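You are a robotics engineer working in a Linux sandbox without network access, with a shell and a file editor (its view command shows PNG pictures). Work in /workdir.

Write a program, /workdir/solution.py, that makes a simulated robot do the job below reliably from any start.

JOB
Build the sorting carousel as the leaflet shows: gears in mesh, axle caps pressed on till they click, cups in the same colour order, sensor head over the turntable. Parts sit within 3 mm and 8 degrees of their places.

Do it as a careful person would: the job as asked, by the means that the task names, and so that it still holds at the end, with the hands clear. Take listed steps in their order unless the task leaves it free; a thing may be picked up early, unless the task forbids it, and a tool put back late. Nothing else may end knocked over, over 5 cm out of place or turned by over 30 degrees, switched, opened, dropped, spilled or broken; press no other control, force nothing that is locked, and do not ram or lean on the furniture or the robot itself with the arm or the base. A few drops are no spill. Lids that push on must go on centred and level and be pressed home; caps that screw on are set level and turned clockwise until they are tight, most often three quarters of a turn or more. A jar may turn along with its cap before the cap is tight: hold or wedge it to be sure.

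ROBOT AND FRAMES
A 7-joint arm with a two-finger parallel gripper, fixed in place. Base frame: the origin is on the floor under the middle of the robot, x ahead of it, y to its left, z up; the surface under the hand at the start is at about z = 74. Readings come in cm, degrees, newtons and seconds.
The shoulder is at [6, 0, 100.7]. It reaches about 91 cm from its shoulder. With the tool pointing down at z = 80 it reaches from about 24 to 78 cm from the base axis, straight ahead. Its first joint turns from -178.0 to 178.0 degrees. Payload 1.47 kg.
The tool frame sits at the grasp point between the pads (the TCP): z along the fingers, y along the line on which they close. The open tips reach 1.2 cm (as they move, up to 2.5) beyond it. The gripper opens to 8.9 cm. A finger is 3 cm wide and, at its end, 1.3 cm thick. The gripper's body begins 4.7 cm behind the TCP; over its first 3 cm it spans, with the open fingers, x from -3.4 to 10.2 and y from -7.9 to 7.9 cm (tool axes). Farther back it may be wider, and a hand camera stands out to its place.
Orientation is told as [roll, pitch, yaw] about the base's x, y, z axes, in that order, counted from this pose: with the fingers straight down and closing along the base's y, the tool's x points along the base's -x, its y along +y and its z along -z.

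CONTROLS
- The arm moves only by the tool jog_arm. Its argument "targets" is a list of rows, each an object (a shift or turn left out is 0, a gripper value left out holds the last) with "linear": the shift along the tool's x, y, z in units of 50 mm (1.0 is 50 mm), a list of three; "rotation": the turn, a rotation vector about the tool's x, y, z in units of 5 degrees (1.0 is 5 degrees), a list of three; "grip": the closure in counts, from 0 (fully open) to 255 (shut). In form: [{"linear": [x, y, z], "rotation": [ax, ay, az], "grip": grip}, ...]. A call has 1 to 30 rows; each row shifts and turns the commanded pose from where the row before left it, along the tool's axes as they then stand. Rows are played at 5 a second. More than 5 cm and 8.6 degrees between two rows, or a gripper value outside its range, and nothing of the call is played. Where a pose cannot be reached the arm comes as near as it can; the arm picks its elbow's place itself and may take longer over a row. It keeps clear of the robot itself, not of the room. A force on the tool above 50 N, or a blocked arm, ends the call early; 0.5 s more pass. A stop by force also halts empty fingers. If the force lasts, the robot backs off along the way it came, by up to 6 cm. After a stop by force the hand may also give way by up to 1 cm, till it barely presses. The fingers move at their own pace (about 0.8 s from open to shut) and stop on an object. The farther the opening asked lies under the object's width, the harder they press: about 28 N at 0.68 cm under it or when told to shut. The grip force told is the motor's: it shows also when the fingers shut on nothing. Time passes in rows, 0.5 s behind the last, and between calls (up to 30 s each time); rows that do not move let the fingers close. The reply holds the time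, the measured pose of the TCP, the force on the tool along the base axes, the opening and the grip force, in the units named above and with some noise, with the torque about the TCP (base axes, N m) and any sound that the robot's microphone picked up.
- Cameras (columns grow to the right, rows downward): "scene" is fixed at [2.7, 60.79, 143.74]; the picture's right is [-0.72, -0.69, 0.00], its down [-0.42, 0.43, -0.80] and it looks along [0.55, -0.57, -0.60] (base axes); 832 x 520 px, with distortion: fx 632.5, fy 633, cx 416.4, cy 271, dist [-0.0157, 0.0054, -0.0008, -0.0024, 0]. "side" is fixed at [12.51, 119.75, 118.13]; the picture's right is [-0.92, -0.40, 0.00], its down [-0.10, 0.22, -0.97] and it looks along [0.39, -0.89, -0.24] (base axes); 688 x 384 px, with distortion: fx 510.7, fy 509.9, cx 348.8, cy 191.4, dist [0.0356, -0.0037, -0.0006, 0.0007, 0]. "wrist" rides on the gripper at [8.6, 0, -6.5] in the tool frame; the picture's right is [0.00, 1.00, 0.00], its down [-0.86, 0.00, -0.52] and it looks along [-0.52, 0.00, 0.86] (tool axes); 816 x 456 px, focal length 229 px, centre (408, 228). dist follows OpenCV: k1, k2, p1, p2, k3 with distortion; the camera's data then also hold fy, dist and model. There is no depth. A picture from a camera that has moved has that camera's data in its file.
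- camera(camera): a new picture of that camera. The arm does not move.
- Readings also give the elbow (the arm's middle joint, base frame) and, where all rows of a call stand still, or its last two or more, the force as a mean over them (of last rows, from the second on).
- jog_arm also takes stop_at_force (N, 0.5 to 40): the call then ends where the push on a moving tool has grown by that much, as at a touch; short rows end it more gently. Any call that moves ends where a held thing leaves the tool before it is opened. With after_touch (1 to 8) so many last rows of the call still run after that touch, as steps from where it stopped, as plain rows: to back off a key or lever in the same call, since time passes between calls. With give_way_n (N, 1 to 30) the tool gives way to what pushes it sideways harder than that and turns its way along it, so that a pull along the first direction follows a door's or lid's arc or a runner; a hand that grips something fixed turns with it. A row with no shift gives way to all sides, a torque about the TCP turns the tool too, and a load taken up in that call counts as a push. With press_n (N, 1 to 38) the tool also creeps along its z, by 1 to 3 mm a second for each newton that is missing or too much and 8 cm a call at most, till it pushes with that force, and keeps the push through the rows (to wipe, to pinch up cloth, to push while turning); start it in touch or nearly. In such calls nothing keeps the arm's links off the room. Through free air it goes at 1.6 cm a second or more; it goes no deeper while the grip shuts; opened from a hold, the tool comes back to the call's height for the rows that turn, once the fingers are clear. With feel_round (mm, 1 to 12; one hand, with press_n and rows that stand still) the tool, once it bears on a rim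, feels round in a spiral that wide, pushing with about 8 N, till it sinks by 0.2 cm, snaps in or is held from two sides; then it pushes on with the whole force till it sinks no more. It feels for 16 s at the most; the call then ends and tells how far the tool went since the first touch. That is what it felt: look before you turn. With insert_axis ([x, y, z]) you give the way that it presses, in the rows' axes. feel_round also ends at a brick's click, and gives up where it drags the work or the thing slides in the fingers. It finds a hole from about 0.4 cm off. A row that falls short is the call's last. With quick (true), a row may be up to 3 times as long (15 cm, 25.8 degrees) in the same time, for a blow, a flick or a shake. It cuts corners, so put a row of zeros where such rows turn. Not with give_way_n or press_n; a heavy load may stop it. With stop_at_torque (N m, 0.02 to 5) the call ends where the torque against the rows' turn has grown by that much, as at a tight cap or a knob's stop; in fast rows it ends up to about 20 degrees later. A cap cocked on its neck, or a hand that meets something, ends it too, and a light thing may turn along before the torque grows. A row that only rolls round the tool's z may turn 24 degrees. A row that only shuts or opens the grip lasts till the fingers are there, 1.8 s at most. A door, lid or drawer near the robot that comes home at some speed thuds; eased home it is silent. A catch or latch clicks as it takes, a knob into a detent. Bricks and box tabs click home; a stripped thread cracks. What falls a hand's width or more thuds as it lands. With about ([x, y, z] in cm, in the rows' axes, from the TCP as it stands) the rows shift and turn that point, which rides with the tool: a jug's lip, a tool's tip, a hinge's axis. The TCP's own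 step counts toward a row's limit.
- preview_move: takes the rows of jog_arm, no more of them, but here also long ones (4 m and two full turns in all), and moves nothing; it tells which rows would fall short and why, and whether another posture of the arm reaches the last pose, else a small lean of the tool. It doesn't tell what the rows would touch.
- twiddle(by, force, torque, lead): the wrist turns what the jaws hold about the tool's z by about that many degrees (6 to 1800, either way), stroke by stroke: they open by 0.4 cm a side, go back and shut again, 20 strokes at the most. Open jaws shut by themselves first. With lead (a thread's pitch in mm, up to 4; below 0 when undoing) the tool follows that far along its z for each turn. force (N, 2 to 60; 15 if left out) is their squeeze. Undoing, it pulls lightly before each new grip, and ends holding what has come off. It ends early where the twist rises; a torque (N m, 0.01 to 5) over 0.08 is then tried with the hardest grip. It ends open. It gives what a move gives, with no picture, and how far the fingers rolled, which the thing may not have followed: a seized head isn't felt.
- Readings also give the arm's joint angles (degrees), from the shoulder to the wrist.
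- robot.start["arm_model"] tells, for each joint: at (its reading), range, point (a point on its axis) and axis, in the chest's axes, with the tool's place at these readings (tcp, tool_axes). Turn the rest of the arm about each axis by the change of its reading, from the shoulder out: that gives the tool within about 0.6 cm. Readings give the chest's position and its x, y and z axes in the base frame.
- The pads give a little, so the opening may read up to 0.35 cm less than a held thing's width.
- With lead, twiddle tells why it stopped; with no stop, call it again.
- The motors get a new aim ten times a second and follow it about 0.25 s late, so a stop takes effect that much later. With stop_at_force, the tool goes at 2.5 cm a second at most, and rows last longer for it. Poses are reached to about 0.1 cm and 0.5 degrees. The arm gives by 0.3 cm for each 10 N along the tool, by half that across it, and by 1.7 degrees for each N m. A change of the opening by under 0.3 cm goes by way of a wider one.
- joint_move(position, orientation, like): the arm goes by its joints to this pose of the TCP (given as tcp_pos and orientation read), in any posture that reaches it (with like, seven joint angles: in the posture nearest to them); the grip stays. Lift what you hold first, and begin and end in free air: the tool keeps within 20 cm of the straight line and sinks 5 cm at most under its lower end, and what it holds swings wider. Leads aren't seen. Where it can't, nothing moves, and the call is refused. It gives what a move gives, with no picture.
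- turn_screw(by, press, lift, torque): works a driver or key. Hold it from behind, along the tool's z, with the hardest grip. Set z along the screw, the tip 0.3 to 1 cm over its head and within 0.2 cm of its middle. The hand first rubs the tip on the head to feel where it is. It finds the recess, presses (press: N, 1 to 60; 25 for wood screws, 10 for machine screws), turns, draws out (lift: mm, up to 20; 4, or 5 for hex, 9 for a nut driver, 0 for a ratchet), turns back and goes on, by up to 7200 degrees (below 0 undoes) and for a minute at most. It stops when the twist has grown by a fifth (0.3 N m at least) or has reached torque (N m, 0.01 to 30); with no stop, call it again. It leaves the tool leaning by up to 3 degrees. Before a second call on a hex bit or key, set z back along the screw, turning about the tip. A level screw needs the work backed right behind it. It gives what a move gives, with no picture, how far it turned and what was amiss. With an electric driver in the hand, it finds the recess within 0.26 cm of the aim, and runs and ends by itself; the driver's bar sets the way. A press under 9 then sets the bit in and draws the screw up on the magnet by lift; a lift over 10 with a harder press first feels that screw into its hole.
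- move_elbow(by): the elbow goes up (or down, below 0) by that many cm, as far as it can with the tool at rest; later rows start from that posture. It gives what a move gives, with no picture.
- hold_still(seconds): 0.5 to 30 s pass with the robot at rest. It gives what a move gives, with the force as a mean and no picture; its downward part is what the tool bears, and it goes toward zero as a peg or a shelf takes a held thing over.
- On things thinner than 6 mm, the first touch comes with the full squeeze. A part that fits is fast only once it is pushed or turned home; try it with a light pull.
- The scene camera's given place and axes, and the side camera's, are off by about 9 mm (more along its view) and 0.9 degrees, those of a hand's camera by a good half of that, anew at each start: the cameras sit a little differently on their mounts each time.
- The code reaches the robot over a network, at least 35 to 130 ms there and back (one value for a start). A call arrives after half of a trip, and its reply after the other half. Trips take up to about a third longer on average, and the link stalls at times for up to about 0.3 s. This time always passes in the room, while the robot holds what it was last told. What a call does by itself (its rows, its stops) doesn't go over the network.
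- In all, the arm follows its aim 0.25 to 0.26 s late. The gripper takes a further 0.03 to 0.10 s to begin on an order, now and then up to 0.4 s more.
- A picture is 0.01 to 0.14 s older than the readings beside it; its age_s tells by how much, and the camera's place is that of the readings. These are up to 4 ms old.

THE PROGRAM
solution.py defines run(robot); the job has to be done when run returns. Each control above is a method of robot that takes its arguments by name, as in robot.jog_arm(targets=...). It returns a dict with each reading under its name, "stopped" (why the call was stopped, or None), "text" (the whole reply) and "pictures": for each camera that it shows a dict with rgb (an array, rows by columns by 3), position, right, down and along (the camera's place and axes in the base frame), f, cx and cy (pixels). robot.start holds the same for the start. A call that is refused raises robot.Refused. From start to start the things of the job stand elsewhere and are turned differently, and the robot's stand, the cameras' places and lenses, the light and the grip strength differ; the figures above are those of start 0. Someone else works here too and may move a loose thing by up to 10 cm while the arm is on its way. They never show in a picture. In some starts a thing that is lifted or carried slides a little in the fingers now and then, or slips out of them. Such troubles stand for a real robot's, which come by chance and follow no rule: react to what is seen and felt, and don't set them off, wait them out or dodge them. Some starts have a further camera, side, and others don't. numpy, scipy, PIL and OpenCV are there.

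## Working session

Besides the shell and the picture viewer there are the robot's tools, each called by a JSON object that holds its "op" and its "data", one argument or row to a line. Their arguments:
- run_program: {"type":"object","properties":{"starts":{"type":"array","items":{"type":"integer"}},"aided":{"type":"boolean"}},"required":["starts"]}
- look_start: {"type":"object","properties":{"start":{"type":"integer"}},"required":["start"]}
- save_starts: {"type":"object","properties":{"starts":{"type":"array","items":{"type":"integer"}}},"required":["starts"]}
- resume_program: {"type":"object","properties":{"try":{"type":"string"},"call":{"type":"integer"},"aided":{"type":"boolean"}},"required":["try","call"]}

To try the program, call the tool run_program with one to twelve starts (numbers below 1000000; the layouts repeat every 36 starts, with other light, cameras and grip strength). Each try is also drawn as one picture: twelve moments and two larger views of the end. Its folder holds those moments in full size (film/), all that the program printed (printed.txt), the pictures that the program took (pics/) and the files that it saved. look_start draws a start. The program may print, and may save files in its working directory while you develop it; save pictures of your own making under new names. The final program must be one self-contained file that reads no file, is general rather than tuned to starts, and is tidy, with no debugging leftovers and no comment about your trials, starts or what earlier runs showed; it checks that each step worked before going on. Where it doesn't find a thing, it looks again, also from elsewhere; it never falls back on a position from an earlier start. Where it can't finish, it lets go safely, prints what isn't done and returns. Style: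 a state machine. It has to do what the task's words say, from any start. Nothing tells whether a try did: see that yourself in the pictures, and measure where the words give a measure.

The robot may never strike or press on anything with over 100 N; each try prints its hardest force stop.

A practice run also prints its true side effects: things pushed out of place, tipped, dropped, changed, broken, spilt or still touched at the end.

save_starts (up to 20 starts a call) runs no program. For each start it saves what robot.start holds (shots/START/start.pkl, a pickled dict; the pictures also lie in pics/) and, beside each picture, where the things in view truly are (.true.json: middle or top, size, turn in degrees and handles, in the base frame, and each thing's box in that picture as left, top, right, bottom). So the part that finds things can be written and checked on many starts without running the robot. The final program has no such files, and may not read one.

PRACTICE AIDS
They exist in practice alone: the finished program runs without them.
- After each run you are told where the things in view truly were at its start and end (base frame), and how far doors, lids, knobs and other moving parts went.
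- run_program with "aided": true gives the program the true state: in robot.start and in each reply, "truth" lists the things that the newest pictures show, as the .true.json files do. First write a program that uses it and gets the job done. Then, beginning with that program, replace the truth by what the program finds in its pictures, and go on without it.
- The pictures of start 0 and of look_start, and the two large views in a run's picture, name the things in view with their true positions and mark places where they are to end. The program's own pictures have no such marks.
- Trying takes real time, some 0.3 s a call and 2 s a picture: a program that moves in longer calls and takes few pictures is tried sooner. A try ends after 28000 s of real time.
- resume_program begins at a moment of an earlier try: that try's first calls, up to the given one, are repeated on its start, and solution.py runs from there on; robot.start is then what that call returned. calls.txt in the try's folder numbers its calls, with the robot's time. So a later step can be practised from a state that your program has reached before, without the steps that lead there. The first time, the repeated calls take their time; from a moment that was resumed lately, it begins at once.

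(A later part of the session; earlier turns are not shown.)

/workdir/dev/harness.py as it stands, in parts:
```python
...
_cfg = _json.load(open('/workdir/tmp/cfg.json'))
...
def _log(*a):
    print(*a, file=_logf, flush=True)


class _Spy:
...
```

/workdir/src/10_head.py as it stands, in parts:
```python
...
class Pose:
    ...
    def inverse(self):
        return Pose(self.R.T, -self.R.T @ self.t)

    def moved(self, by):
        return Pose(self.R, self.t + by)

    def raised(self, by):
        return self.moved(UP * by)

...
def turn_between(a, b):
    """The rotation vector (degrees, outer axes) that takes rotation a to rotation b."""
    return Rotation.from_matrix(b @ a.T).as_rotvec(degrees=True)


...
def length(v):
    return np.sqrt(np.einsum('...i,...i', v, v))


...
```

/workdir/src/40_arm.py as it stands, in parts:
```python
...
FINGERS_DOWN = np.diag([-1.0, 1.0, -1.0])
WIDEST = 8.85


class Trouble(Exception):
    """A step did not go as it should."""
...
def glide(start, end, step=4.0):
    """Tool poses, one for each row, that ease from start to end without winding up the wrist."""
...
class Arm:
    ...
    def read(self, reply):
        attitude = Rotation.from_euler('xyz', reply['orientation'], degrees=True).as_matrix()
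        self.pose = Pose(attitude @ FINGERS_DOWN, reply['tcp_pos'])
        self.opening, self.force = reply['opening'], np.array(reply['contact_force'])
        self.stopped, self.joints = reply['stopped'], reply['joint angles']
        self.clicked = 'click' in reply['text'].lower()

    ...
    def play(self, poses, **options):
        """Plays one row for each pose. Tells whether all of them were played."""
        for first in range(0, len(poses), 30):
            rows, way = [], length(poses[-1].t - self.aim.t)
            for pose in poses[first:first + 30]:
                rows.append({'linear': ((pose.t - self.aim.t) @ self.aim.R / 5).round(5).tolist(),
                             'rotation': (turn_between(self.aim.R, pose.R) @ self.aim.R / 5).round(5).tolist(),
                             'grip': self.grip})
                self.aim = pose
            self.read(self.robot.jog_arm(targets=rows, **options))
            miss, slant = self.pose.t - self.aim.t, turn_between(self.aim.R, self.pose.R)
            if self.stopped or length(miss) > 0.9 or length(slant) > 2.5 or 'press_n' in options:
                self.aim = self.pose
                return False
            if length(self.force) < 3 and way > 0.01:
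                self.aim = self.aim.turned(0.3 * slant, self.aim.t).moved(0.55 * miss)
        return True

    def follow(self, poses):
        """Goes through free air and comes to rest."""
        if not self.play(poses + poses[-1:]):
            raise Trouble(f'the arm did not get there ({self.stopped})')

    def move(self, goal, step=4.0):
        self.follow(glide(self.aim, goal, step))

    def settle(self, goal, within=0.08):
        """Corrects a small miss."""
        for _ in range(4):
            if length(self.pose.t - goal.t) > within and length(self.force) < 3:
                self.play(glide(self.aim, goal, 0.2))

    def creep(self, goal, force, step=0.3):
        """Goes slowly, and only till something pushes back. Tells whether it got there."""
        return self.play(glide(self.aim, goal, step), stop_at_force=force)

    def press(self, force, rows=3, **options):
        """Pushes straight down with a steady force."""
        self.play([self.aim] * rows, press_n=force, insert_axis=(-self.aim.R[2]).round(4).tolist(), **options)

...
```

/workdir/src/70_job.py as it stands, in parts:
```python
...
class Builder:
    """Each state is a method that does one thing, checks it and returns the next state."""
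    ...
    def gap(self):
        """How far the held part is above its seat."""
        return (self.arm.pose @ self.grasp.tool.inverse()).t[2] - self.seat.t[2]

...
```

```bash
cd /workdir && cat src/60_plan.py src/70_job.py dev/harness.py dev/build.sh dev/lg.sh
```

```text
# ---------------------------------------------------------------- the leaflet's steps

GEAR_LEVEL = 2.4
SQUARE_LEVEL = 5.2
CAP_DEPTH = 1.0
TURNTABLE_FLOOR = 0.45
HEAD_DEPTH = 1.5


class Step:
    """A part to be put in its place.

    seats(world): the poses that are right for it; entry: how far above them it meets its guide;
    slack: how far above them it may be let go, to slide down its axle by itself.
    """

    def __init__(self, name, kind, seats, entry, slack=0.0):
        self.name, self.kind, self.seats, self.entry, self.slack = name, KINDS[kind], seats, entry, slack


def on_plate(at, z, yaws):
    return lambda world: [world.plate @ standing(at[0], at[1], z, yaw) for yaw in yaws]


def in_mesh(name, driver):
    """The seats at which a gear's teeth stand in the gaps of its driver."""
    def seats(world):
        line = heading(np.subtract(AXLES[name], AXLES[driver]))
        pitch = KINDS[name].pitch
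        phase = (line + world.plate.yaw - world.built[driver].pose.yaw) / KINDS[driver].pitch
        yaws = line + 180 + (phase - 0.5 + np.arange(TEETH[name])) * pitch
        if name == 'pinion':
            yaws = yaws[abs(wrap(yaws, 90)) < 8]
        return on_plate(AXLES[name], GEAR_LEVEL, yaws)(world)
    return seats


def on_square(gear, only_toward=None):
    """The seats on a gear's square; only the one that points nearest to a plate direction, if given."""
    def seats(world):
        yaws = world.built[gear].pose.yaw - world.plate.yaw + np.arange(0, 360, 90)
        if only_toward is not None:
            yaws = [min(yaws, key=lambda yaw: abs(wrap(yaw - only_toward)))]
        return on_plate(AXLES[gear], SQUARE_LEVEL, yaws)(world)
    return seats


def on_turntable(number):
    def seats(world):
        turntable = world.built['turntable'].pose
        return [turntable @ standing(*SEATS[number], TURNTABLE_FLOOR, yaw) for yaw in ANY_YAW]
    return seats


def on_axle(name, kind, axle, z, seats, slack):
    return Step(name, kind, seats, AXLES[axle][2] - z, slack)


def bush_step(axle):
    return on_axle(f'bush for the {axle}', 'bush', axle, PLATE_TOP, on_plate(AXLES[axle], PLATE_TOP, ANY_YAW), 2.0)


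def gear_step(name, driver=None):
    seats = in_mesh(name, driver) if driver else on_plate(AXLES[name], GEAR_LEVEL, range(0, 360, 90))
    return on_axle(name, name, name, GEAR_LEVEL, seats, 0.75)


def cap_step(axle):
    z = AXLES[axle][2] - CAP_DEPTH
    return on_axle(f'cap for the {axle}', 'cap', axle, z, on_plate(AXLES[axle], z, ANY_YAW), 0)


ANY_YAW = range(0, 360, 15)
STEPS = [
    *[bush_step(axle) for axle in AXLES],
    gear_step('large gear'), gear_step('medium gear', 'large gear'),
    gear_step('small gear', 'medium gear'), gear_step('pinion', 'small gear'),
    cap_step('medium gear'), cap_step('small gear'),
    on_axle('turntable', 'turntable', 'large gear', SQUARE_LEVEL, on_square('large gear'), 0),
    on_axle('crank', 'crank', 'pinion', SQUARE_LEVEL, on_square('pinion', only_toward=-90), 0),
    cap_step('large gear'), cap_step('pinion'),
    *[Step(f'{colour} cup', f'{colour} cup', on_turntable(k), 0.6) for k, colour in enumerate(CUP_COLOURS)],
    Step('mast', 'mast', on_plate(SOCKET, PLATE_TOP, range(0, 360, 90)), SOCKET_TOP - PLATE_TOP),
    Step('sensor head', 'sensor head', on_plate(SOCKET, PLATE_TOP + MAST_LENGTH - HEAD_DEPTH, [0]), HEAD_DEPTH),
]


# ---------------------------------------------------------------- choosing a grasp

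PICK_ROOM, RELEASE_ROOM = 1.4, 0.7


class Grasp:
    """The tool's pose in a part's own frame, and the part's width between the fingers."""

    def __init__(self, tool, width, cost):
        self.tool, self.width, self.cost = tool, width, cost


def grasps(kind, lying):
    """The ways to hold a part. A lying one is taken at a slant, so that the hand can stand it up."""
    for side, width, at in kind.grips:
        for lean in (-35, -45, -55) if lying else (0, 10, 17, 24, 30, 36, 43):
            R = np.c_[toward(side), toward(side - 90), -UP] @ turn((0, lean, 0))
            behind = width / 2 - 0.2 if lying else min(1.5, 0.25 / np.tan(np.radians(lean) + 1e-6))
            rear_corner = np.array([*at, kind.hold]) - behind * toward(side)
            yield Grasp(Pose(R, rear_corner - R @ (-1.5, 0, tip_reach(width))), width,
                        abs(lean + 45) / 50 if lying else lean / 25 + (lean / 25) ** 2 + width / 20)


class Planner:
    """Weighs tool poses by reach and by the room around the hand."""

    def __init__(self, world, but=None):
        self.world, self.known = world, {}
        self.obstacles, self.surroundings = world.obstacles(but), world.surroundings()

    def cost(self, tool, opening):
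        key = (*tool.t.round(2), *tool.R.round(2).ravel(), opening)
            cost = max(strain(tool), strain(back_off(tool, 6)))
            if cost < 40:
                near = self.obstacles[length(self.obstacles - tool.t) < 15]
                cost += 3 * penalty(-clearance(tool, opening, near), -0.8, -0.15)
                cost += 0.5 * penalty(-clearance(tool, opening, self.surroundings), -4, -0.5)
            self.known[key] = cost

    def placing(self, step, seats, grasp):
        """The best (cost, seat, height above it to let go at) for a part in this grasp."""
        drops = [drop for drop in (0, 0.4, 0.75, 1.3, 2.0) if drop <= step.slack]
        best = (np.inf, None, 0)
        for drop in drops:
            for seat in seats if 1.5 * drop < best[0] else ():
                cost = 1.5 * drop + self.cost(seat.raised(drop) @ grasp.tool, grasp.width + RELEASE_ROOM)
                if cost < best[0]:
                    best = (cost, seat, drop)
        return best

    def picking(self, step, part, now):
        """The best (cost, pose of the part, grasp) for taking a part to its seat."""
        lying = abs(part.pose.R[2, 2]) < 0.7
        options = []
        for pose in same_poses(part):
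            for grasp in grasps(part.kind, lying):
                tool = pose @ grasp.tool
                if abs(tool.R[2, 1]) < 0.1 and tool.R[2, 2] < -0.3:
                    turning = abs(twist_of(tool) - twist_of(now))
                    options.append((grasp.cost + turning / 400 + self.cost(tool, grasp.width + PICK_ROOM), pose, grasp))
        best, seats = (np.inf, None, None), step.seats(self.world)
        for cost, pose, grasp in sorted(options, key=lambda option: option[0]):
            if cost < best[0]:
                cost += self.placing(step, seats, grasp)[0]
                if cost < best[0]:
                    best = (cost, pose, grasp)
        return best


def same_poses(part):
    """The part's pose and, for one that is the same at both ends, its pose end for end."""
    if part.kind.name != 'mast':
        return [part.pose]
    return [part.pose, part.pose.turned((0, 0, 180), part.middle)]


# ---------------------------------------------------------------- the job, as a state machine

class Builder:
    """Each state is a method that does one thing, checks it and returns the next state."""

    def __init__(self, robot):
        self.arm = Arm(robot)
        self.world = None
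        self.step = self.part = self.grasp = self.seat = None
        self.drop = 0.0

    # ------------------------------------------------------------ getting about

    def lowest(self, tool):
        """The height of the lowest point of the hand and of what it holds."""
        points = hand_corners(min(self.arm.opening, 2.0))
        if self.grasp and self.arm.grip == 255:
            points = np.vstack([points, self.grasp.tool.inverse()(self.step.kind.shape.corners)])
        return tool(points)[:, 2].min()

    def aloft(self, tool):
        """This tool pose, raised if need be to pass over everything."""
        return tool.raised(max(0, self.world.ceiling - self.lowest(tool)))

    def travel(self, goal):
        """Goes up, across and down. The hand turns nearer to the plate if it lacks room on the way."""
        start, end = self.aloft(self.arm.aim), self.aloft(goal)
        walls = self.world.surroundings()

        def room(poses):
            return min(clearance(pose, WIDEST / 2, walls) for pose in poses)

        across = glide(start, end)
        if room(across) < min(2.5, room([start, end]) - 0.3):
            middle = self.world.plate((0, -5, 0))
            vias = [pointing(np.r_[middle[:2], pose.t[2]], pose.R[:, 2], twist_of(pose)) for pose in (start, end)]
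            across = max(across, glide(start, vias[0]) + glide(*vias) + glide(vias[1], end), key=room)
        up = glide(self.arm.aim, start) if start.t[2] > self.arm.aim.t[2] + 0.05 else []
        down = glide(end, goal) if end.t[2] > goal.t[2] + 0.05 else []
        self.arm.follow(up + [self.aloft(pose) for pose in across] + down)

    def kinds_left(self):
        return list({step.kind: None for step in STEPS if step.name not in self.world.built})

    # ------------------------------------------------------------ getting to know the place

    def calibrate(self):
        arm = self.arm
        guess = find_plate(arm.view_of(arm.robot.start['pictures']['wrist']))
        arm.unwind()
        outward = toward(heading(guess.t - SHOULDER))
        views = []
        for twist, lean, height in ((0, 30, 17), (130, 0, 15), (60, 10, 19), (-60, 10, 19), (-130, 0, 15)):
            arm.move(pointing(guess.t - 3 * outward + height * UP, unit(outward * np.tan(np.radians(lean)) - UP), twist))
            views.append(arm.look())
        fit, arm.mount = calibrate(views, guess)
        self.world = World(fit.pose, table_colour_around(views, fit.pose))
        self.calibration = fit
        for view in views:
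            self.world.note(view, ())
        return self.survey

    def survey(self):
        world = self.world
        self.arm.ask_opening(WIDEST)
        for x, y, lean in ((0, -16, 0), (-28, -16, 0), (-28, -2, 30), (0, -2, 30), (28, -2, 30), (28, -16, 0)):
            place = world.plate((x, y, 0))
            outward = toward(heading(place - SHOULDER))
            distance = np.clip((place - SHOULDER) @ outward, 50 if lean else 36, 68)
            position = SHOULDER * (1, 1, 0) + distance * outward + (TABLE + 19) * UP
            self.arm.move(pointing(position, unit(outward * np.tan(np.radians(lean)) - UP), 0))
            world.note(self.arm.look(), self.kinds_left())
        return self.next_step

    # ------------------------------------------------------------ one part

    def next_step(self):
        self.step = next((step for step in STEPS if step.name not in self.world.built), None)
        self.grasp = None
        return self.choose if self.step else None

    def choose(self):
        parts = [part for part in self.world.loose if part.kind is self.step.kind]
        if not parts:
            return self.survey
        self.part = max(parts, key=lambda part: min(part.sureness, 0.75) - length(part.middle - self.world.plate.t) / 500)
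        return self.approach

    def plan_pick(self):
        self.cost, pose, self.grasp = Planner(self.world, self.part).picking(self.step, self.part, self.arm.aim)
        self.part.pose = pose
        return pose @ self.grasp.tool

    def over(self, tool):
        """The pose from which to look at a part, and to go down to it."""
        return back_off(tool, self.world.floor + 5.2 - tool(hand_corners(2.0))[:, 2].min())

    def approach(self):
        """Goes over the part and measures it closely."""
        arm, world, part = self.arm, self.world, self.part
        arm.tidy_elbow()
        tool = self.plan_pick()
        arm.ask_opening(self.grasp.width + PICK_ROOM)
        self.travel(self.over(tool))
        view = arm.look()
        masks = world.note(view, self.kinds_left())
        part = self.part = min((other for other in world.loose if other.kind is part.kind), default=None,
                               key=lambda other: length(other.middle - part.middle))
        if not part:
            return self.choose
        fit = fit_resting(view, part.kind, part.pose, world.assembly())
        part.pose, part.sureness = fit.pose, judge(view, masks, part.kind, fit)
        if part.sureness < 0.5:
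            world.loose.remove(part)
            return self.choose
        over = self.over(self.plan_pick())
        if length(over.t - arm.aim.t) > 1.5 or length(turn_between(over.R, arm.aim.R)) > 25:
            return self.approach
        return self.pick

    def pick(self):
        arm, part = self.arm, self.part
        tool = part.pose @ self.grasp.tool
        arm.ask_opening(self.grasp.width + PICK_ROOM)
        arm.move(back_off(tool, 3.9), 1.5)
        if not arm.creep(tool, 8, 0.5):
            raise Trouble('the fingers met something')
        arm.settle(tool, 0.1)
        arm.set_opening(0)
        if abs(arm.opening + 0.15 - self.grasp.width) > 0.35:
            raise Trouble('nothing of the right width is between the fingers')
        self.grasp.tool = part.pose.inverse() @ tool.moved((arm.pose.t - tool.t) @ tool.R * (1, 0, 1) @ tool.R.T)
        self.world.loose.remove(part)
        return self.carry

    def carry(self):
        arm, step = self.arm, self.step
        self.cost, self.seat, self.drop = Planner(self.world).placing(step, step.seats(self.world), self.grasp)
        self.travel(self.aloft(self.seat @ self.grasp.tool))
        view = arm.look()
        held = self.grasp.tool.inverse()
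        pivot = np.array([0, 0, tip_reach(self.grasp.width) - 0.5])

        def model(n):
            return view.tool @ (held @ Pose(turn((0, 0, n[4])))).turned((0, n[3], 0), pivot).moved(n[:3]), None

        self.in_hand = fit_edges([view], step.kind.shape, model, np.zeros(5), (0.05, 0.05, 0.05, 1, 2 if step.kind.pitch else 0.01))
        return self.insert

    def gap(self):
        """How far the held part is above its seat."""
        return (self.arm.pose @ self.grasp.tool.inverse()).t[2] - self.seat.t[2]

    def insert(self):
        arm, step = self.arm, self.step
        tool = self.seat @ self.grasp.tool
        arm.move(tool.raised(step.entry + 0.45), 1.5)
        arm.settle(tool.raised(step.entry + 0.45))
        arm.creep(tool.raised(self.drop - 0.2), 7)
        for _ in range(2):
            if self.gap() < self.drop + 0.2:
                break
            arm.press(12, feel_round=4)
        if step.kind.name == 'cap':
            arm.press(30, 10)
        if self.gap() > self.drop + 0.5:
            raise Trouble('the part does not go home')
        return self.release

    def release(self):
        arm = self.arm
        arm.set_opening(self.grasp.width + RELEASE_ROOM)
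        clear = back_off(arm.aim, max(self.world.ceiling, self.seat(self.step.kind.shape.corners)[:, 2].max() + 1.3) - self.lowest(arm.aim))
        arm.move(clear, 2.5)
        arm.set_opening(WIDEST)
        return self.check

    def check(self):
        step, world = self.step, self.world
        view = self.arm.look()
        seat = self.seat

        def model(n):
            return seat.turned((0, 0, n[3]), seat.t).moved(n[:3]), None

        fit = fit_edges([view], step.kind.shape, model, np.zeros(4), (0.02, 0.02, 0.5, 5 if step.kind.period else 0.01),
                        others=world.assembly())
        self.checked = fit
        pose = seat.turned((0, 0, fit.numbers[3]), seat.t)
        if step.name == 'turntable':
            pose = standing(*pose.t, world.plate.yaw + wrap(pose.yaw - world.plate.yaw, 90))
        world.built[step.name] = Part(step.kind, pose)
        return self.next_step


def run(robot):
    state = Builder(robot).calibrate
    while state:
        state = state()


# ================= development harness =================
import glob as _glob, json as _json, os as _os, pickle as _pickle, time as _time, traceback as _tb
np.set_printoptions(suppress=True, linewidth=200, precision=2)
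_cfg = _json.load(open('/workdir/tmp/cfg.json'))
_logf = open('log.txt', 'w') if '/runs/' in _os.getcwd() else None


def _log(*a):
    print(*a, file=_logf, flush=True)


class _Spy:
    def __init__(self, robot, n=0):
        self.r, self.start, self.Refused, self.n, self.last = robot, robot.start, robot.Refused, n, robot.start
        self.b = None

    def __getattr__(self, name):
        def call(**k):
            t = _time.time()
            r = getattr(self.r, name)(**k)
            self.n += 1
            if name == 'camera':
                pic = r['pictures'][k['camera']]
                a = self.b.arm
                v = a.view_of(pic)
                _pickle.dump(dict(pic=pic, tool=(v.tool.R, v.tool.t), opening=a.opening, mount=(a.mount.R, a.mount.t), truth=r.get('truth')), open(f'v{self.n:03d}.pkl', 'wb'))
                _log(f'    #{self.n} camera off', v.tool.t - a.pose.t, f'{_time.time() - t:.1f}s')
            else:
                self.last = r
                extra = [l for l in r['text'].split('\n') if l.split(':')[0] not in ('time_s', 'tcp_pos', 'orientation', 'contact_force', 'wrist_torque', 'opening', 'finger_force', 'joint angles', 'elbow', 'chest position', 'chest axes', "joints allow a turn about the tool's z of")]
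                opts = {a: b for a, b in k.items() if a not in ('targets', 'insert_axis', 'like', 'position')}
                _log(f'    #{self.n} {name[:4]}', len(k.get('targets', ())), opts or '', 't', r['time_s'], r['tcp_pos'], 'err', np.array(r['tcp_pos']) - self.b.arm.aim.t, 'F', r['contact_force'], 'o', r['opening'], 'j37', r['joint angles'][2], r['joint angles'][6], f'{_time.time() - t:.1f}s', ' | '.join(extra))
            return r
        return call


def _dump(b, state, spy):
    robot, b.arm.robot = b.arm.robot, None
    step, b.step = b.step, b.step and b.step.name

    class P(_pickle.Pickler):
        def persistent_id(self, o):
            if isinstance(o, Kind):
                return ('kind', o.name)
            if isinstance(o, (Pose, Part, Grasp, World, Arm, Fit)):
                return ('obj', type(o).__name__, id(o), o.__dict__)
    with open(f's{spy.n:03d}.pkl', 'wb') as f:
        P(f).dump((b.__dict__, state, spy.n))
    b.arm.robot, b.step = robot, step


def _load(path, robot):
    objs = {}

    class U(_pickle.Unpickler):
        def persistent_load(self, p):
            if p[0] == 'kind':
                return KINDS[p[1]]
            if p[2] not in objs:
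                objs[p[2]] = globals()[p[1]].__new__(globals()[p[1]])
                objs[p[2]].__dict__.update(p[3])
            return objs[p[2]]
    d, state, n = U(open(path, 'rb')).load()
    b = Builder.__new__(Builder)
    b.__dict__.update(d)
    b.step = next((s for s in STEPS if s.name == b.step), None)
    b.arm.robot = robot
    return b, state, n


def _report(b, name):
    try:
        w = b.world
        if name == 'calibrate':
            return f'match {b.calibration.match:.2f} {b.calibration.numbers} plate {w.plate.t} {w.plate.yaw:.2f}'
        if name == 'survey':
            return '; '.join(f'{p.kind.name} {p.middle[:2].round(1)} {p.sureness:.2f}' for p in w.loose)
        if name == 'approach':
            t = b.part.pose @ b.grasp.tool
            return f'{b.part.middle} yaw {b.part.pose.yaw:.1f} sure {b.part.sureness:.2f} cost {b.cost:.2f} lean {np.degrees(np.arccos(-t.R[2, 2] * .99999)):.0f} twist {twist_of(t):.0f}'
        if name == 'carry':
            return f'cost {b.cost:.2f} drop {b.drop} twist {twist_of(b.seat @ b.grasp.tool):.0f} inhand {b.in_hand.match:.2f} n={b.in_hand.count} {b.in_hand.numbers}'
        if name == 'insert':
            return f'gap {b.gap():.2f}'
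        if name == 'check':
            return f'match {b.checked.match:.2f} n={b.checked.count} {b.checked.numbers}'
    except Exception as e:
        return repr(e)
    return ''


def run(robot):
    spy = _Spy(robot)
    only = _cfg.get('only', {}).get(_os.getcwd().split('start')[-1])
    if only:
        STEPS[:] = [s for s in STEPS if any(s.name.startswith(o) for o in only)]
    _log('began', _time.ctime())
    if robot.start.get('time_s') != 0:
        b, name, spy.n = _load(_cfg['resume'], spy)
        name = _cfg.get('state') or name
    else:
        b, name = Builder(spy), 'calibrate'
    spy.b = b
    t0 = _time.time()
    try:
        while name:
            if name == 'choose' and b.step.name == _cfg.get('stop'):
                break
            t = _time.process_time()
            nxt = b.advance(getattr(b, name)) if hasattr(b, 'advance') else getattr(b, name)()
            _log(f'{name} [{b.step and b.step.name}] ->{spy.n} cpu {_time.process_time() - t:.1f}', _report(b, name))
            name = nxt and nxt.__name__
            _dump(b, name, spy)
    except Exception:
        _log(_tb.format_exc())
        print(_tb.format_exc()[-600:])
    print('real', round(_time.time() - t0), 'calls', spy.n)
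#!/bin/bash
# build.sh [cfg-json] : with a config, the development harness is appended
cd /workdir; cat src/*.py > solution.py
if [ -n "$1" ]; then echo "$1" > tmp/cfg.json; cat dev/harness.py >> solution.py; fi
python -m pyflakes solution.py 2>/dev/null | grep -v "redefinition of unused 'run'"; python -c "import solution"
#!/bin/bash
# lg.sh run [from-pattern] [lines] : compact log
f=/workdir/runs/$1/log.txt
sed -e 's/; the commanded pose[^|]*//' -e 's/the force on the tool changed by as much as was asked/FORCE/' -e 's/ j37 [^ ]* [^ ]* [0-9.]*s//' -e "s/{'stop_at_force': \([0-9]*\)}/f\1/" -e 's/jog_ //' -e 's/mean force: [^|]*$//' -e 's/^    //' -e 's/  */ /g' $f | grep -v -e "camera off" -e '^next_step' -e '^release' -e '^pick \[' | { if [ -n "$2" ]; then grep -A${3:-30} -m1 "$2"; else cat; fi; } | cut -c1-${4:-260}
```

```bash
cd /workdir && cat src/10_head.py src/20_kit.py
```

```text
"""Builds the sorting carousel of the leaflet, guided by the wrist camera.

Units are cm, degrees and newtons. A part's own frame has its origin in the middle of its
foot (on its bore, if it has one) and z up as the part stands in the finished carousel.
"""
import functools
import itertools

import cv2
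import numpy as np
from scipy.spatial import ConvexHull, cKDTree
from scipy.spatial.transform import Rotation

UP = np.array([0.0, 0.0, 1.0])
TABLE = 74.0


# ---------------------------------------------------------------- geometry

class Pose:
    """A rigid placement: rotation matrix R and origin t."""

    def __init__(self, R=np.eye(3), t=(0, 0, 0)):
        self.R, self.t = np.asarray(R, float), np.asarray(t, float)

    def __call__(self, points):
        return np.asarray(points, float) @ self.R.T + self.t

    def __matmul__(self, other):
        return Pose(self.R @ other.R, self(other.t))

    def inverse(self):
        return Pose(self.R.T, -self.R.T @ self.t)

    def moved(self, by):
        return Pose(self.R, self.t + by)

    def raised(self, by):
        return self.moved(UP * by)

    def turned(self, rotation, about):
        """This pose after a turn (rotation vector, degrees) about a point."""
        R = turn(rotation)
        return Pose(R @ self.R, R @ (self.t - about) + about)

    @property
    def yaw(self):
        return heading(self.R[:, 0])


def turn(vector):
    return cv2.Rodrigues(np.radians(np.asarray(vector, float)))[0]


def turn_between(a, b):
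    """The rotation vector (degrees, outer axes) that takes rotation a to rotation b."""
    return Rotation.from_matrix(b @ a.T).as_rotvec(degrees=True)


def standing(x, y, z, yaw=0.0):
    return Pose(turn((0, 0, yaw)), (x, y, z))


def heading(v):
    return float(np.degrees(np.arctan2(v[1], v[0])))


def toward(angle):
    return np.array([np.cos(np.radians(angle)), np.sin(np.radians(angle)), 0.0])


def wrap(angle, period=360.0):
    return (angle + period / 2) % period - period / 2


def length(v):
    return np.sqrt(np.einsum('...i,...i', v, v))


def unit(v):
    return v / np.maximum(length(v), 1e-9)[..., None]


def circle(radius, at=(0, 0), count=32):
    a = np.arange(count) * 2 * np.pi / count
    return np.c_[np.cos(a), np.sin(a)] * radius + at


def rectangle(dx, dy, at=(0, 0), corner=0.0):
    """Counter-clockwise outline of a rectangle, with rounded corners if asked."""
    points = []
    for k, sign in enumerate([(1, 1), (-1, 1), (-1, -1), (1, -1)]):
        a = np.radians(90 * k + np.linspace(0, 90, 5 if corner else 1))
        points.append(np.multiply(sign, (dx / 2 - corner, dy / 2 - corner))
                      + corner * np.c_[np.cos(a), np.sin(a)])
    return np.vstack(points) + at


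def level(outline, z):
    return np.c_[outline, np.full(len(outline), z)]


def prism(outline, low, high, bevel=0.0):
    """The corners of an upright prism whose top edge may be bevelled."""
    if not bevel:
        return np.vstack([level(outline, low), level(outline, high)])
    middle, half = outline.mean(0), np.ptp(outline, axis=0) / 2
    top = middle + (outline - middle) * (half - bevel) / half
    return np.vstack([prism(outline, low, high - bevel), level(top, high)])


def box(x, y, z):
    return np.array(list(itertools.product(x, y, z)), float)


def along_loop(loop, spacing):
    """Evenly spaced points on a closed polyline, and its direction at each."""
    steps = np.roll(loop, -1, 0) - loop
    ends = np.cumsum(length(steps))
    count = max(8, int(ends[-1] / spacing))
    s = (np.arange(count) + 0.5) * ends[-1] / count
    i = np.searchsorted(ends, s)
    directions = unit(steps[i])
    return loop[i] + steps[i] - directions * (ends[i] - s)[:, None], directions


class Solid:
    """A convex body."""

    def __init__(self, corners):
        self.corners = np.asarray(corners, float)
        self.planes = np.unique(ConvexHull(self.corners).equations.round(5), axis=0)

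    def hides(self, points, eye, grow=-0.03):
        """Which points lie behind this body as seen from the eye."""
        normals, offsets = self.planes[:, :3], self.planes[:, 3:] - grow
        start = normals @ points.T + offsets
        change = normals @ eye[:, None] + offsets - start
        with np.errstate(divide='ignore', invalid='ignore'):
            cross = -start / change
        enter = np.where(change < 0, cross, 0).max(0)
        leave = np.where(change >= 0, cross, 1).min(0)
        return np.maximum(enter, 0) < np.minimum(leave, 1)

    def outline(self, eye, spacing):
        """Points on the silhouette, the direction along it and a direction out of the body."""
        middle = self.corners.mean(0)
        ahead = unit(middle - eye)
        rays = self.corners - eye
        flat = np.delete(rays / (rays @ ahead)[:, None], np.argmax(abs(ahead)), axis=1)
        loop = self.corners[cv2.convexHull(flat.astype(np.float32), returnPoints=False)[:, 0]]
        points, directions = along_loop(loop, spacing)
        return points, directions, unit(points - middle)


class Rim:
    """The edge round a flat face; the loop runs counter-clockwise as seen from outside."""

    def __init__(self, loop, shade, spacing):
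        self.points, self.directions = along_loop(loop, min(spacing, np.ptp(loop, axis=0).max() / 10))
        self.normal, self.shade = unit(np.cross(loop, np.roll(loop, -1, 0)).sum(0)), shade
        self.outward = np.cross(self.directions, self.normal)


class Shape:
    """What a thing looks like.

    bodies: (corners, shade) of convex bodies whose silhouettes show;
    rims: (loop, shade) of faces whose edges show when the face is seen squarely enough (facing);
    cores: further bodies, which only hide what is behind them.
    A shade is 1 where the inside of an edge is the brighter side, -1 where it is the darker
    side and 0 where either may be.
    """

    def __init__(self, bodies, rims=(), cores=(), spacing=0.1, facing=0.1):
        self.bodies = [(Solid(corners), shade) for corners, shade in bodies]
        self.solids = [solid for solid, _ in self.bodies] + [Solid(corners) for corners in cores]
        self.rims = [Rim(loop, shade, spacing) for loop, shade in rims]
        self.spacing, self.facing = spacing, facing
        self.corners = np.vstack([solid.corners for solid in self.solids] + [rim.points for rim in self.rims])
        self.middle = (self.corners.min(0) + self.corners.max(0)).round(2) / 2
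        self.inner = np.ptp(self.corners[:, :2], axis=0).min() / 2

    def edges(self, eye):
        """Points, directions, outward directions and shades of the edges seen from the eye."""
        found = [(*solid.outline(eye, self.spacing), shade, np.zeros(3)) for solid, shade in self.bodies]
        found += [(rim.points, rim.directions, rim.outward, rim.shade, rim.normal) for rim in self.rims
                  if rim.normal @ unit(eye - rim.points[0]) > self.facing]
        if not found:
            return *np.zeros((3, 0, 3)), np.zeros(0)
        points, directions, outward = (np.vstack([edge[k] for edge in found]) for k in range(3))
        shades = np.concatenate([np.full(len(edge[0]), edge[3]) for edge in found])
        seen = ~self.hides(np.vstack([edge[0] + 0.15 * edge[4] for edge in found]), eye)
        return points[seen], directions[seen], outward[seen], shades[seen]

    def hides(self, points, eye, grow=-0.03):
        return np.any([solid.hides(points, eye, grow) for solid in self.solids], axis=0)


# ---------------------------------------------------------------- the kit

MODULE = 0.25
BORE = 0.42
PLATE_SIZE = (28.22, 14.94)
PLATE_TOP = 1.0
# Plate frame: x from the mast's socket toward the crank, y away from the lettering.
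AXLES = {'large gear': (-3.53, 0.0, 9.3), 'medium gear': (2.67, -2.03, 4.4),
         'small gear': (6.02, 1.0, 4.4), 'pinion': (9.34, -0.78, 7.35)}
SOCKET = (-12.13, 0.0)
SOCKET_TOP = 3.0
MAST_LENGTH = 10.2
TEETH = {'large gear': 32, 'medium gear': 20, 'small gear': 16, 'pinion': 14}
SEATS = [4.3 * toward(45 + 90 * k)[:2] for k in range(4)]


def gear_outline(teeth):
    pitch = MODULE * teeth / 2
    flank = np.array([(pitch - 0.31, 0.15), (pitch, 0.13), (pitch + 0.18, 0.05)])
    tooth = level(np.vstack([flank * (1, -1), flank[::-1]]), 0)
    return np.vstack([standing(0, 0, 0, 360 * k / teeth)(tooth)[:, :2] for k in range(teeth)])


def gear_shape(teeth, hub):
    disc = prism(circle(MODULE * teeth / 2 - 0.31), 0, 1)
    rims = [(level(gear_outline(teeth), 1), 0), (level(circle(BORE), 3.8 if hub else 1), -1)]
    if not hub:
        return Shape([], rims, [disc], 0.08)
    return Shape([(prism(rectangle(1.6, 1.6), 2.8, 3.8, 0.1), 0), (prism(circle(1.25), 1, 2.8), 0)],
                 rims, [disc], 0.08)


def cap_corners():
    profile = [(0.88, 0), (0.88, 1.33), (0.76, 1.46), (0.5, 1.54), (0.1, 1.58)]
    return np.vstack([level(circle(r), z) for r, z in profile])


def plate_shape():
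    screws = list(itertools.product((-12.99, 12.99), (-6.4, 6.4)))
    bodies = [(prism(rectangle(*PLATE_SIZE, corner=0.76), 0, PLATE_TOP, 0.05), -1)]
    rims = [(level(rectangle(side, side, SOCKET), SOCKET_TOP), shade) for side, shade in ((2.56, 1), (1.45, -1))]
    rims += [(level(circle(r, at), PLATE_TOP + 0.3), shade) for at in screws for r, shade in ((0.41, 1), (0.2, -1))]
    cores = [prism(rectangle(2.56, 2.56, SOCKET), PLATE_TOP, SOCKET_TOP)]
    cores += [prism(circle(0.4, (x, y), 12), PLATE_TOP, top, 0.1) for x, y, top in AXLES.values()]
    return Shape(bodies, rims, cores, 0.25)


def cup_shape():
    return Shape([(prism(circle(1.99, count=48), 0, 2.4), 0)], [(level(circle(1.8, count=48), 2.4), -1)])


class Kind:
    """A kind of part.

    period: the turn after which it looks the same (0: round); pitch: that of its teeth;
    hold: how far above its foot the fingertips belong;
    grips: (direction of the camera, width, place between the fingers) in its own frame.
    """

    def __init__(self, name, shape, colour, period, hold, grips):
        self.name, self.shape, self.colour = name, shape, colour
        self.period, self.hold, self.grips = period, hold, grips
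        self.pitch = 360 / TEETH[name] if name in TEETH else None


def all_round(width, step=15.0, first=0.0):
    return [(angle, width, (0, 0)) for angle in np.arange(first, 360, step)]


def across_and_along(width, span, across_at, along_at):
    return ([(angle, width, (across_at, 0)) for angle in (0, 180)]
            + [(angle, span, (along_at, 0)) for angle in (90, 270)])


PLATE = plate_shape()
BUSH = Shape([(prism(circle(0.885), 0, 1.38), 0)], [(level(circle(0.43), 1.28), 0)], spacing=0.06)
CAP = Shape([(cap_corners(), -1)], spacing=0.06)
TURNTABLE = Shape([(prism(circle(6.69, count=64), 0, 0.45), 0)],
                  [(level(circle(1.39), 3), 1), (level(circle(BORE), 3), -1)]
                  + [(level(circle(r, at), 1.05), shade) for at in SEATS for r, shade in ((2.05, -1), (2.34, 1))],
                  [prism(circle(1.39), 0.45, 3)], 0.2)
CRANK = Shape([(prism(rectangle(5.08, 2.59, (1.24, 0), 0.64), 0, 1, 0.05), 0),
               (prism(circle(0.75, (2.79, 0)), 1, 3.58, 0.2), 0)], [(level(rectangle(1.66, 1.66), 1), 0)])
MAST_FACE = np.array([(0.7, -0.68, 0.08), (0.7, 0.68, 0.08), (0.7, 0.68, 10.12), (0.7, -0.68, 10.12)])
MAST = Shape([], [(standing(0, 0, 0, yaw)(MAST_FACE), 0) for yaw in range(0, 360, 90)],
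             [prism(rectangle(1.4, 1.4), 0, MAST_LENGTH)], facing=0.55)
HEAD = Shape([(prism(rectangle(6.78, 2.38, (2.2, 0), 0.1), 0, 2.4, 0.08), 0)], [(level(circle(0.815, (4.29, 0)), 2.42), -1)])
CUP_COLOURS = {'red': 'red', 'green': 'green', 'blue': 'blue', 'yellow': 'gold'}
KINDS = {kind.name: kind for kind in [
    Kind('bush', BUSH, 'gold', 0, 0.2, all_round(1.77)),
    Kind('cap', CAP, 'dark', 0, 0.25, all_round(1.76)),
    Kind('large gear', gear_shape(TEETH['large gear'], True), 'green', 90, 1.3, all_round(2.5)),
    Kind('medium gear', gear_shape(TEETH['medium gear'], False), 'orange', 18, 0.12, all_round(5.45, 18, 9)),
    Kind('small gear', gear_shape(TEETH['small gear'], False), 'purple', 22.5, 0.12, all_round(4.43, 22.5, 11.25)),
    Kind('pinion', gear_shape(TEETH['pinion'], True), 'pale', 180, 1.3, all_round(2.5)),
    Kind('turntable', TURNTABLE, 'pale', 90, 1.4, all_round(2.78)),
    Kind('crank', CRANK, 'dark', 360, 0.15, across_and_along(2.59, 5.08, 0.5, 1.24)),
    Kind('mast', MAST, 'pale', 90, 6.0, all_round(1.4, 90)),
    Kind('sensor head', HEAD, 'teal', 360, 0.7, across_and_along(2.38, 6.78, 0.8, 2.2)),
    *[Kind(f'{name} cup', cup_shape(), colour, 0, 1.0, all_round(3.98)) for name, colour in CUP_COLOURS.items()],
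]}
```

```bash
cd /workdir && cat dev/viz.py; ls runs; dev/lg.sh 010_start4 "^choose \[cap" 60 400; echo ======; dev/lg.sh 010_start0 "^choose \[cap" 40 400
```

```text
import sys; sys.path.insert(0,'/workdir'); sys.path.insert(0,'/workdir/dev')
import pickle, numpy as np, cv2
import solution as S
from solution import *
np.set_printoptions(suppress=True,linewidth=200,precision=3)
def mkview(pic,mount,opening=8.87):
    C=Rotation.from_matrix(np.stack([pic['right'],pic['down'],pic['along']],1)).as_matrix()
    return View(pic,Pose(C,pic['position'])@GIVEN_MOUNT.inverse(),opening,mount)
def loadv(run,names,mount): return [mkview(pickle.load(open(f'{run}/{n}.pkl','rb'))['pic'],mount) for n in names]
def overlay(view,shape,pose,size=300,half=None,others=(),text=''):
    own,nrm,sh=view.edges(shape,pose,others)
    px=view.project(pose(shape.corners)); c=(px.min(0)+px.max(0))/2; half=half or min(300,np.ptp(px,axis=0).max()/2*1.15+4)
    k=size/2/half
    M=np.array([[k,0,size/2-k*c[0]],[0,k,size/2-k*c[1]]])
    im=cv2.warpAffine(view.rgb,M,(size,size),flags=cv2.INTER_CUBIC).clip(0,255).astype(np.uint8)[:,:,::-1].copy()
    if len(own):
        q=view.project(pose(own)); m,w=view.nearest_edges(q,nrm,sh,1.5)
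        for p,mm,ww in zip(q*k+M[:,2],m,w):
            cv2.circle(im,tuple((p*16).astype(int)),12,(255,255,0) if abs(mm)<.8 and ww>.25 else (255,0,255),-1,cv2.LINE_AA,4)
    cv2.putText(im,text,(2,12),0,0.4,(0,0,255),1,cv2.LINE_AA)
    return im
def grid(ims,cols,out='/workdir/tmp/a.png'):
    ims=list(ims)
    while len(ims)%cols: ims.append(np.zeros_like(ims[0]))
    cv2.imwrite(out,np.vstack([np.hstack(ims[i:i+cols]) for i in range(0,len(ims),cols)]))
def loadrun(path):
    d=pickle.load(open(path,'rb')); return View(d['pic'],Pose(*d['tool']),d['opening'],Pose(*d['mount']))
def crop(view,point,half=80,size=400,text=''):
    c=view.project(np.array(point,float)); k=size/2/half
    M=np.array([[k,0,size/2-k*c[0]],[0,k,size/2-k*c[1]]])
    im=cv2.warpAffine(view.rgb,M,(size,size),flags=cv2.INTER_CUBIC).clip(0,255).astype(np.uint8)[:,:,::-1].copy()
    cv2.putText(im,text,(2,12),0,0.4,(0,0,255),1,cv2.LINE_AA); return im
def state(path):
    return S._load(path,None)[0]
002_start1
003_start0
006_start0
007_start0
008_start0
009_start0
010_start0
010_start4
choose [cap for the medium gear] ->39 cpu 0.0 
#40 21 t 88.2 [55.32, 12.87, 81.63] err [-0.01 0.15 -0.07] F [-0.1, 0.2, -0.1] o 3.21 
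approach [cap for the medium gear] ->41 cpu 2.3 [55.38 12.68 74.79] yaw -0.0 sure 0.99 cost 5.43 lean 0 twist -1
#42 4 t 91.1 [55.56, 12.64, 80.6] err [ 0.18 -0.04 -0.05] F [-0.5, 0.5, -0.4] o 3.21 
#43 10 f8 t 93.7 [55.34, 12.69, 76.77] err [-0.04 0.01 0.02] F [0.9, 0.0, -0.5] o 3.21 
#44 1 t 94.9 [55.34, 12.73, 76.8] err [-0.02 0.04 0.04] F [-0.4, 0.6, 0.4] o 1.78 
#45 21 t 99.9 [63.99, 1.96, 87.46] err [ 0.04 -0.02 0.06] F [0.8, 0.5, 0.3] o 1.78 
carry [cap for the medium gear] ->46 cpu 0.2 cost 0.00 drop 0 twist 77 inhand 0.97 n=61 [-0.01 -0.01 0. 0.02 -0. ]
#47 7 t 102.1 [64.0, 2.02, 81.66] err [0.05 0.04 0.01] F [0.3, 0.0, -0.2] o 1.78 
#48 8 f7 t 104.3 [64.02, 2.02, 80.37] err [0.07 0.04 0.37] F [-1.1, 0.6, 4.9] o 1.78 
#49 10 {'press_n': 30} t 106.9 [64.0, 1.91, 78.79] err [ 0.05 -0.07 -1.21] F [-19.0, -2.6, 29.9] o 1.77 mean force: [-13.36, -1.16, 22.57] | heard: snap
insert [cap for the medium gear] ->49 cpu 0.0 gap -1.41
#50 1 t 108.9 [64.06, 1.91, 78.89] err [0.06 0. 0.1 ] F [0.2, 0.9, 0.3] o 2.43 mean force: [0.03, -0.39, 0.18] | heard: pop
#51 6 t 110.7 [64.01, 1.96, 85.63] err [ 0.03 0.04 -1.48] F [0.1, 0.5, 0.0] o 2.43 
Traceback (most recent call last):
 File "solution.py", line 1384, in run
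nxt = b.advance(getattr(b, name)) if hasattr(b, 'advance') else getattr(b, name)()
 ~~~~~~~~~~~~~~~~^^
 File "solution.py", line 1247, in release
arm.move(clear, 2.5)
~~~~~~~~^^^^^^^^^^^^
 File "solution.py", line 778, in move
self.follow(glide(self.aim, goal, step))
~~~~~~~~~~~^^^^^^^^^^^^^^^^^^^^^^^^^^^^^
 File "solution.py", line 775, in follow
raise Trouble(f'the arm did not get there ({self.stopped})')
<run_path>.Trouble: the arm did not get there (None)

======
choose [cap for the medium gear] ->147 cpu 0.0 
#148 9 t 306.4 [53.59, -2.21, 81.74] err [ 0.04 -0.02 0.04] F [0.0, 0.3, -0.5] o 3.21 
approach [cap for the medium gear] ->149 cpu 2.5 [53.57 -2.18 74.79] yaw -0.0 sure 1.00 cost 2.15 lean 0 twist -33
#150 4 t 309.5 [53.57, -2.17, 80.53] err [-0. 0.01 -0.12] F [-0.7, 0.7, 0.2] o 3.21 
#151 10 f8 t 312.1 [53.44, -2.24, 76.67] err [-0.13 -0.06 -0.08] F [-0.4, -0.6, 0.0] o 3.21 
#152 3 t 313.3 [53.56, -2.23, 76.65] err [-0.01 -0.05 -0.1 ] F [-0.2, -0.1, -0.3] o 3.21 
#153 2 t 314.2 [53.56, -2.24, 76.66] err [-0.01 -0.06 -0.09] F [-1.1, -0.4, -0.3] o 3.21 
#154 2 t 315.2 [53.56, -2.16, 76.8] err [-0.01 0.02 0.05] F [-0.5, -0.9, 1.2] o 3.21 
#155 1 t 316.4 [53.56, -2.16, 76.8] err [-0.01 0.01 0.02] F [-0.2, 0.3, -0.5] o 1.75 
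#156 21 t 321.2 [64.1, -2.97, 87.42] err [0.12 0.03 0.02] F [0.0, 0.2, 0.3] o 1.75 
carry [cap for the medium gear] ->157 cpu 0.2 cost 1.70 drop 0 twist 57 inhand 0.93 n=58 [-0.03 -0.01 -0.02 -0.01 -0. ]
#158 7 t 323.3 [64.05, -3.03, 81.66] err [ 0.07 -0.03 0.01] F [0.9, -0.2, -0.6] o 1.75 
#159 2 t 324.3 [63.98, -2.93, 81.67] err [0. 0.07 0.02] F [0.8, 0.4, -0.2] o 1.75 
#160 8 f7 t 326.5 [63.95, -3.02, 80.37] err [-0.03 -0.02 0.37] F [1.2, -1.4, 4.4] o 1.75 
#161 10 {'press_n': 30} t 329.0 [64.02, -3.1, 79.93] err [ 0.04 -0.1 -0.07] F [-12.2, -2.2, 30.9] o 1.75 mean force: [-10.26, -1.6, 25.59] | heard: snap
insert [cap for the medium gear] ->161 cpu 0.0 gap -0.27
#162 1 t 330.9 [64.0, -3.08, 79.93] err [-0.02 0.02 0. ] F [0.5, 0.7, 1.0] o 2.48 
#163 6 t 332.6 [63.86, -2.8, 85.27] err [-0.13 0.3 -1.84] F [-1.0, -0.3, -0.1] o 2.45 
Traceback (most recent call last):
 File "solution.py", line 1384, in run
nxt = b.advance(getattr(b, name)) if hasattr(b, 'advance') else getattr(b, name)()
 ~~~~~~~~~~~~~~~~^^
 File "solution.py", line 1247, in release
arm.move(clear, 2.5)
~~~~~~~~^^^^^^^^^^^^
 File "solution.py", line 778, in move
self.follow(glide(self.aim, goal, step))
~~~~~~~~~~~^^^^^^^^^^^^^^^^^^^^^^^^^^^^^
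 File "solution.py", line 775, in follow
raise Trouble(f'the arm did not get there ({self.stopped})')
<run_path>.Trouble: the arm did not get there (None)
```

```bash
cd /workdir && ls runs/010_start4 runs/010_start4/film | head -120; cat runs/010_start4/calls.txt | tail -8; grep -n "#49\|#50\|#51" runs/010_start4/log.txt | cut -c1-600; ls pics | tail -5
```

```text
runs/010_start4:
calls.txt
film
film.png
log.txt
pics
printed.txt
s011.pkl
s023.pkl
s025.pkl
s029.pkl
s031.pkl
s035.pkl
s038.pkl
s039.pkl
s041.pkl
s044.pkl
s046.pkl
s049.pkl
solution.py
v003.pkl
v005.pkl
v007.pkl
v009.pkl
v011.pkl
v013.pkl
v015.pkl
v017.pkl
v019.pkl
v021.pkl
v023.pkl
v025.pkl
v031.pkl
v039.pkl
v041.pkl
v046.pkl

runs/010_start4/film:
00_0s.png
01_7s.png
02_22s.png
03_32s.png
04_39s.png
05_57s.png
06_63s.png
07_78s.png
08_88s.png
09_94s.png
10_107s.png
11_111s.png
44 94.9 s jog_arm
45 99.9 s jog_arm
46 100.0 s camera
47 102.1 s jog_arm
48 104.3 s jog_arm
49 106.9 s jog_arm
50 108.9 s jog_arm
51 110.7 s jog_arm
65:    #49 jog_ 10 {'press_n': 30} t 106.9 [64.0, 1.91, 78.79] err [ 0.05 -0.07 -1.21] F [-19.0, -2.6, 29.9] o 1.77 j37 4.8 79.5 2.4s mean force: [-13.36, -1.16, 22.57] | heard: snap
67:    #50 jog_ 1  t 108.9 [64.06, 1.91, 78.89] err [0.06 0.   0.1 ] F [0.2, 0.9, 0.3] o 2.43 j37 4.7 79.5 2.0s mean force: [0.03, -0.39, 0.18] | heard: pop
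68:    #51 jog_ 6  t 110.7 [64.01, 1.96, 85.63] err [ 0.03  0.04 -1.48] F [0.1, 0.5, 0.0] o 2.43 j37 4.7 78.9 0.8s 
```

View /workdir/runs/010_start4/film.png

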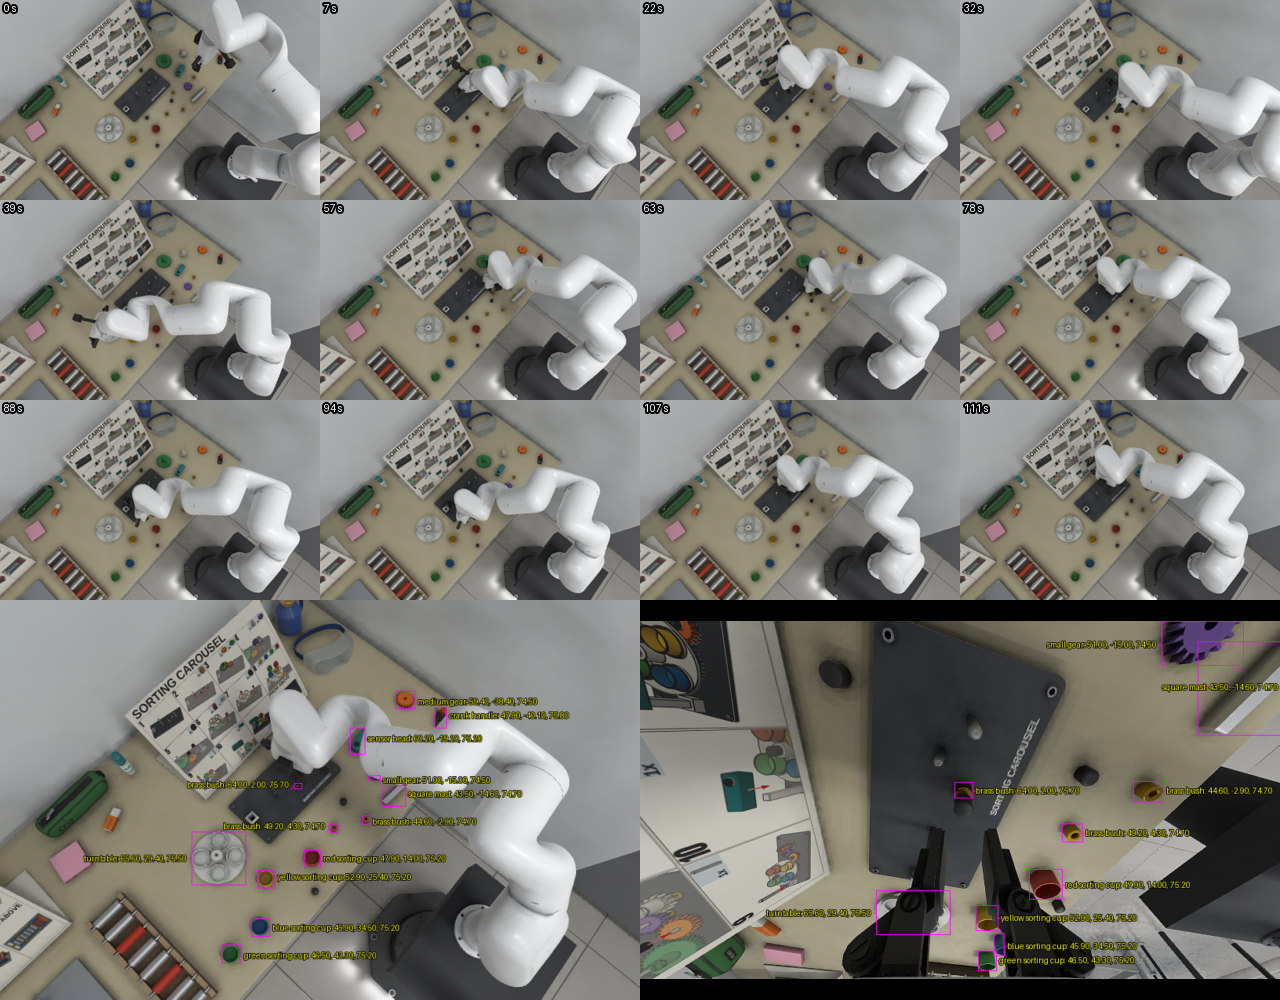

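```bash
cd /workdir && python - <<'EOF'
import re
p='src/40_arm.py'; s=open(p).read()
s=s.replace("""self.clicked = 'click' in reply['text'].lower()""","""self.heard = ' '.join(line for line in reply['text'].splitlines() if line.startswith('heard'))""")
s=s.replace("""            miss, slant = self.pose.t - self.aim.t, turn_between(self.aim.R, self.pose.R)
            if self.stopped or length(miss) > 0.9 or length(slant) > 2.5 or 'press_n' in options:
                self.aim = self.pose
                return False
""","""            unloaded = self.pose.moved(-self.pose.R @ (GIVE * (self.force @ self.pose.R)))
            miss, slant = unloaded.t - self.aim.t, turn_between(self.aim.R, self.pose.R)
            if self.stopped or length(miss) > 0.9 or length(slant) > 2.5 or 'press_n' in options:
                self.aim = unloaded
                return False
""")
s=s.replace("""WIDEST = 8.85
""","""WIDEST = 8.85
GIVE = np.array([0.015, 0.015, 0.03])
""")
s=s.replace("""        if not self.play(poses + poses[-1:]):
            raise Trouble(f'the arm did not get there ({self.stopped})')
""","""        if not self.play(poses + poses[-1:]):
            if self.stopped or length(self.aim.t - poses[-1].t) > 4 or not self.play(glide(self.aim, poses[-1], 1.5)):
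                raise Trouble(f'the arm did not get there ({self.stopped})')
""")
open(p,'w').write(s)
p='dev/harness.py'; s=open(p).read()
s=s.replace("""def run(robot):
    spy = _Spy(robot)
""","""if _cfg.get('patch'):
    exec(open('/workdir/tmp/' + _cfg['patch']).read())


def run(robot):
    spy = _Spy(robot)
""")
open(p,'w').write(s)
EOF
cat > tmp/p_cap.py <<'EOF'
def _insert(self):
    arm, step = self.arm, self.step
    tool = self.seat @ self.grasp.tool
    arm.move(tool.raised(step.entry + 0.45), 1.5)
    arm.settle(tool.raised(step.entry + 0.45))
    arm.creep(tool.raised(self.drop - 0.2), 7)
    for _ in range(2):
        if self.gap() < self.drop + (0.6 if step.kind.name == 'cap' else 0.2):
            break
        arm.press(12, feel_round=4)
    if step.kind.name == 'cap':
        after = None
        for k in range(22):
            arm.play([arm.aim.raised(-0.08)] * 3)
            _log('      gap', round(self.gap(), 3), 'aim', (arm.aim @ self.grasp.tool.inverse()).t - self.seat.t, 'T', arm.robot.last['wrist_torque'])
            if arm.heard and after is None:
                after = k
            if arm.force[2] > 30 or self.gap() < -0.6 or (after is not None and k >= after + 2):
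                break
        arm.play([arm.aim.raised(0.03 * arm.force[2])] * 3)
    if self.gap() > self.drop + 0.5:
        raise Trouble('the part does not go home')
    return self.release
Builder.insert = _insert
EOF
dev/build.sh '{"patch":"p_cap.py","only":{"4":["bush for the medium","cap for the medium","cap for the pinion","mast","sensor"]}}'
```

```text
(no output)
```

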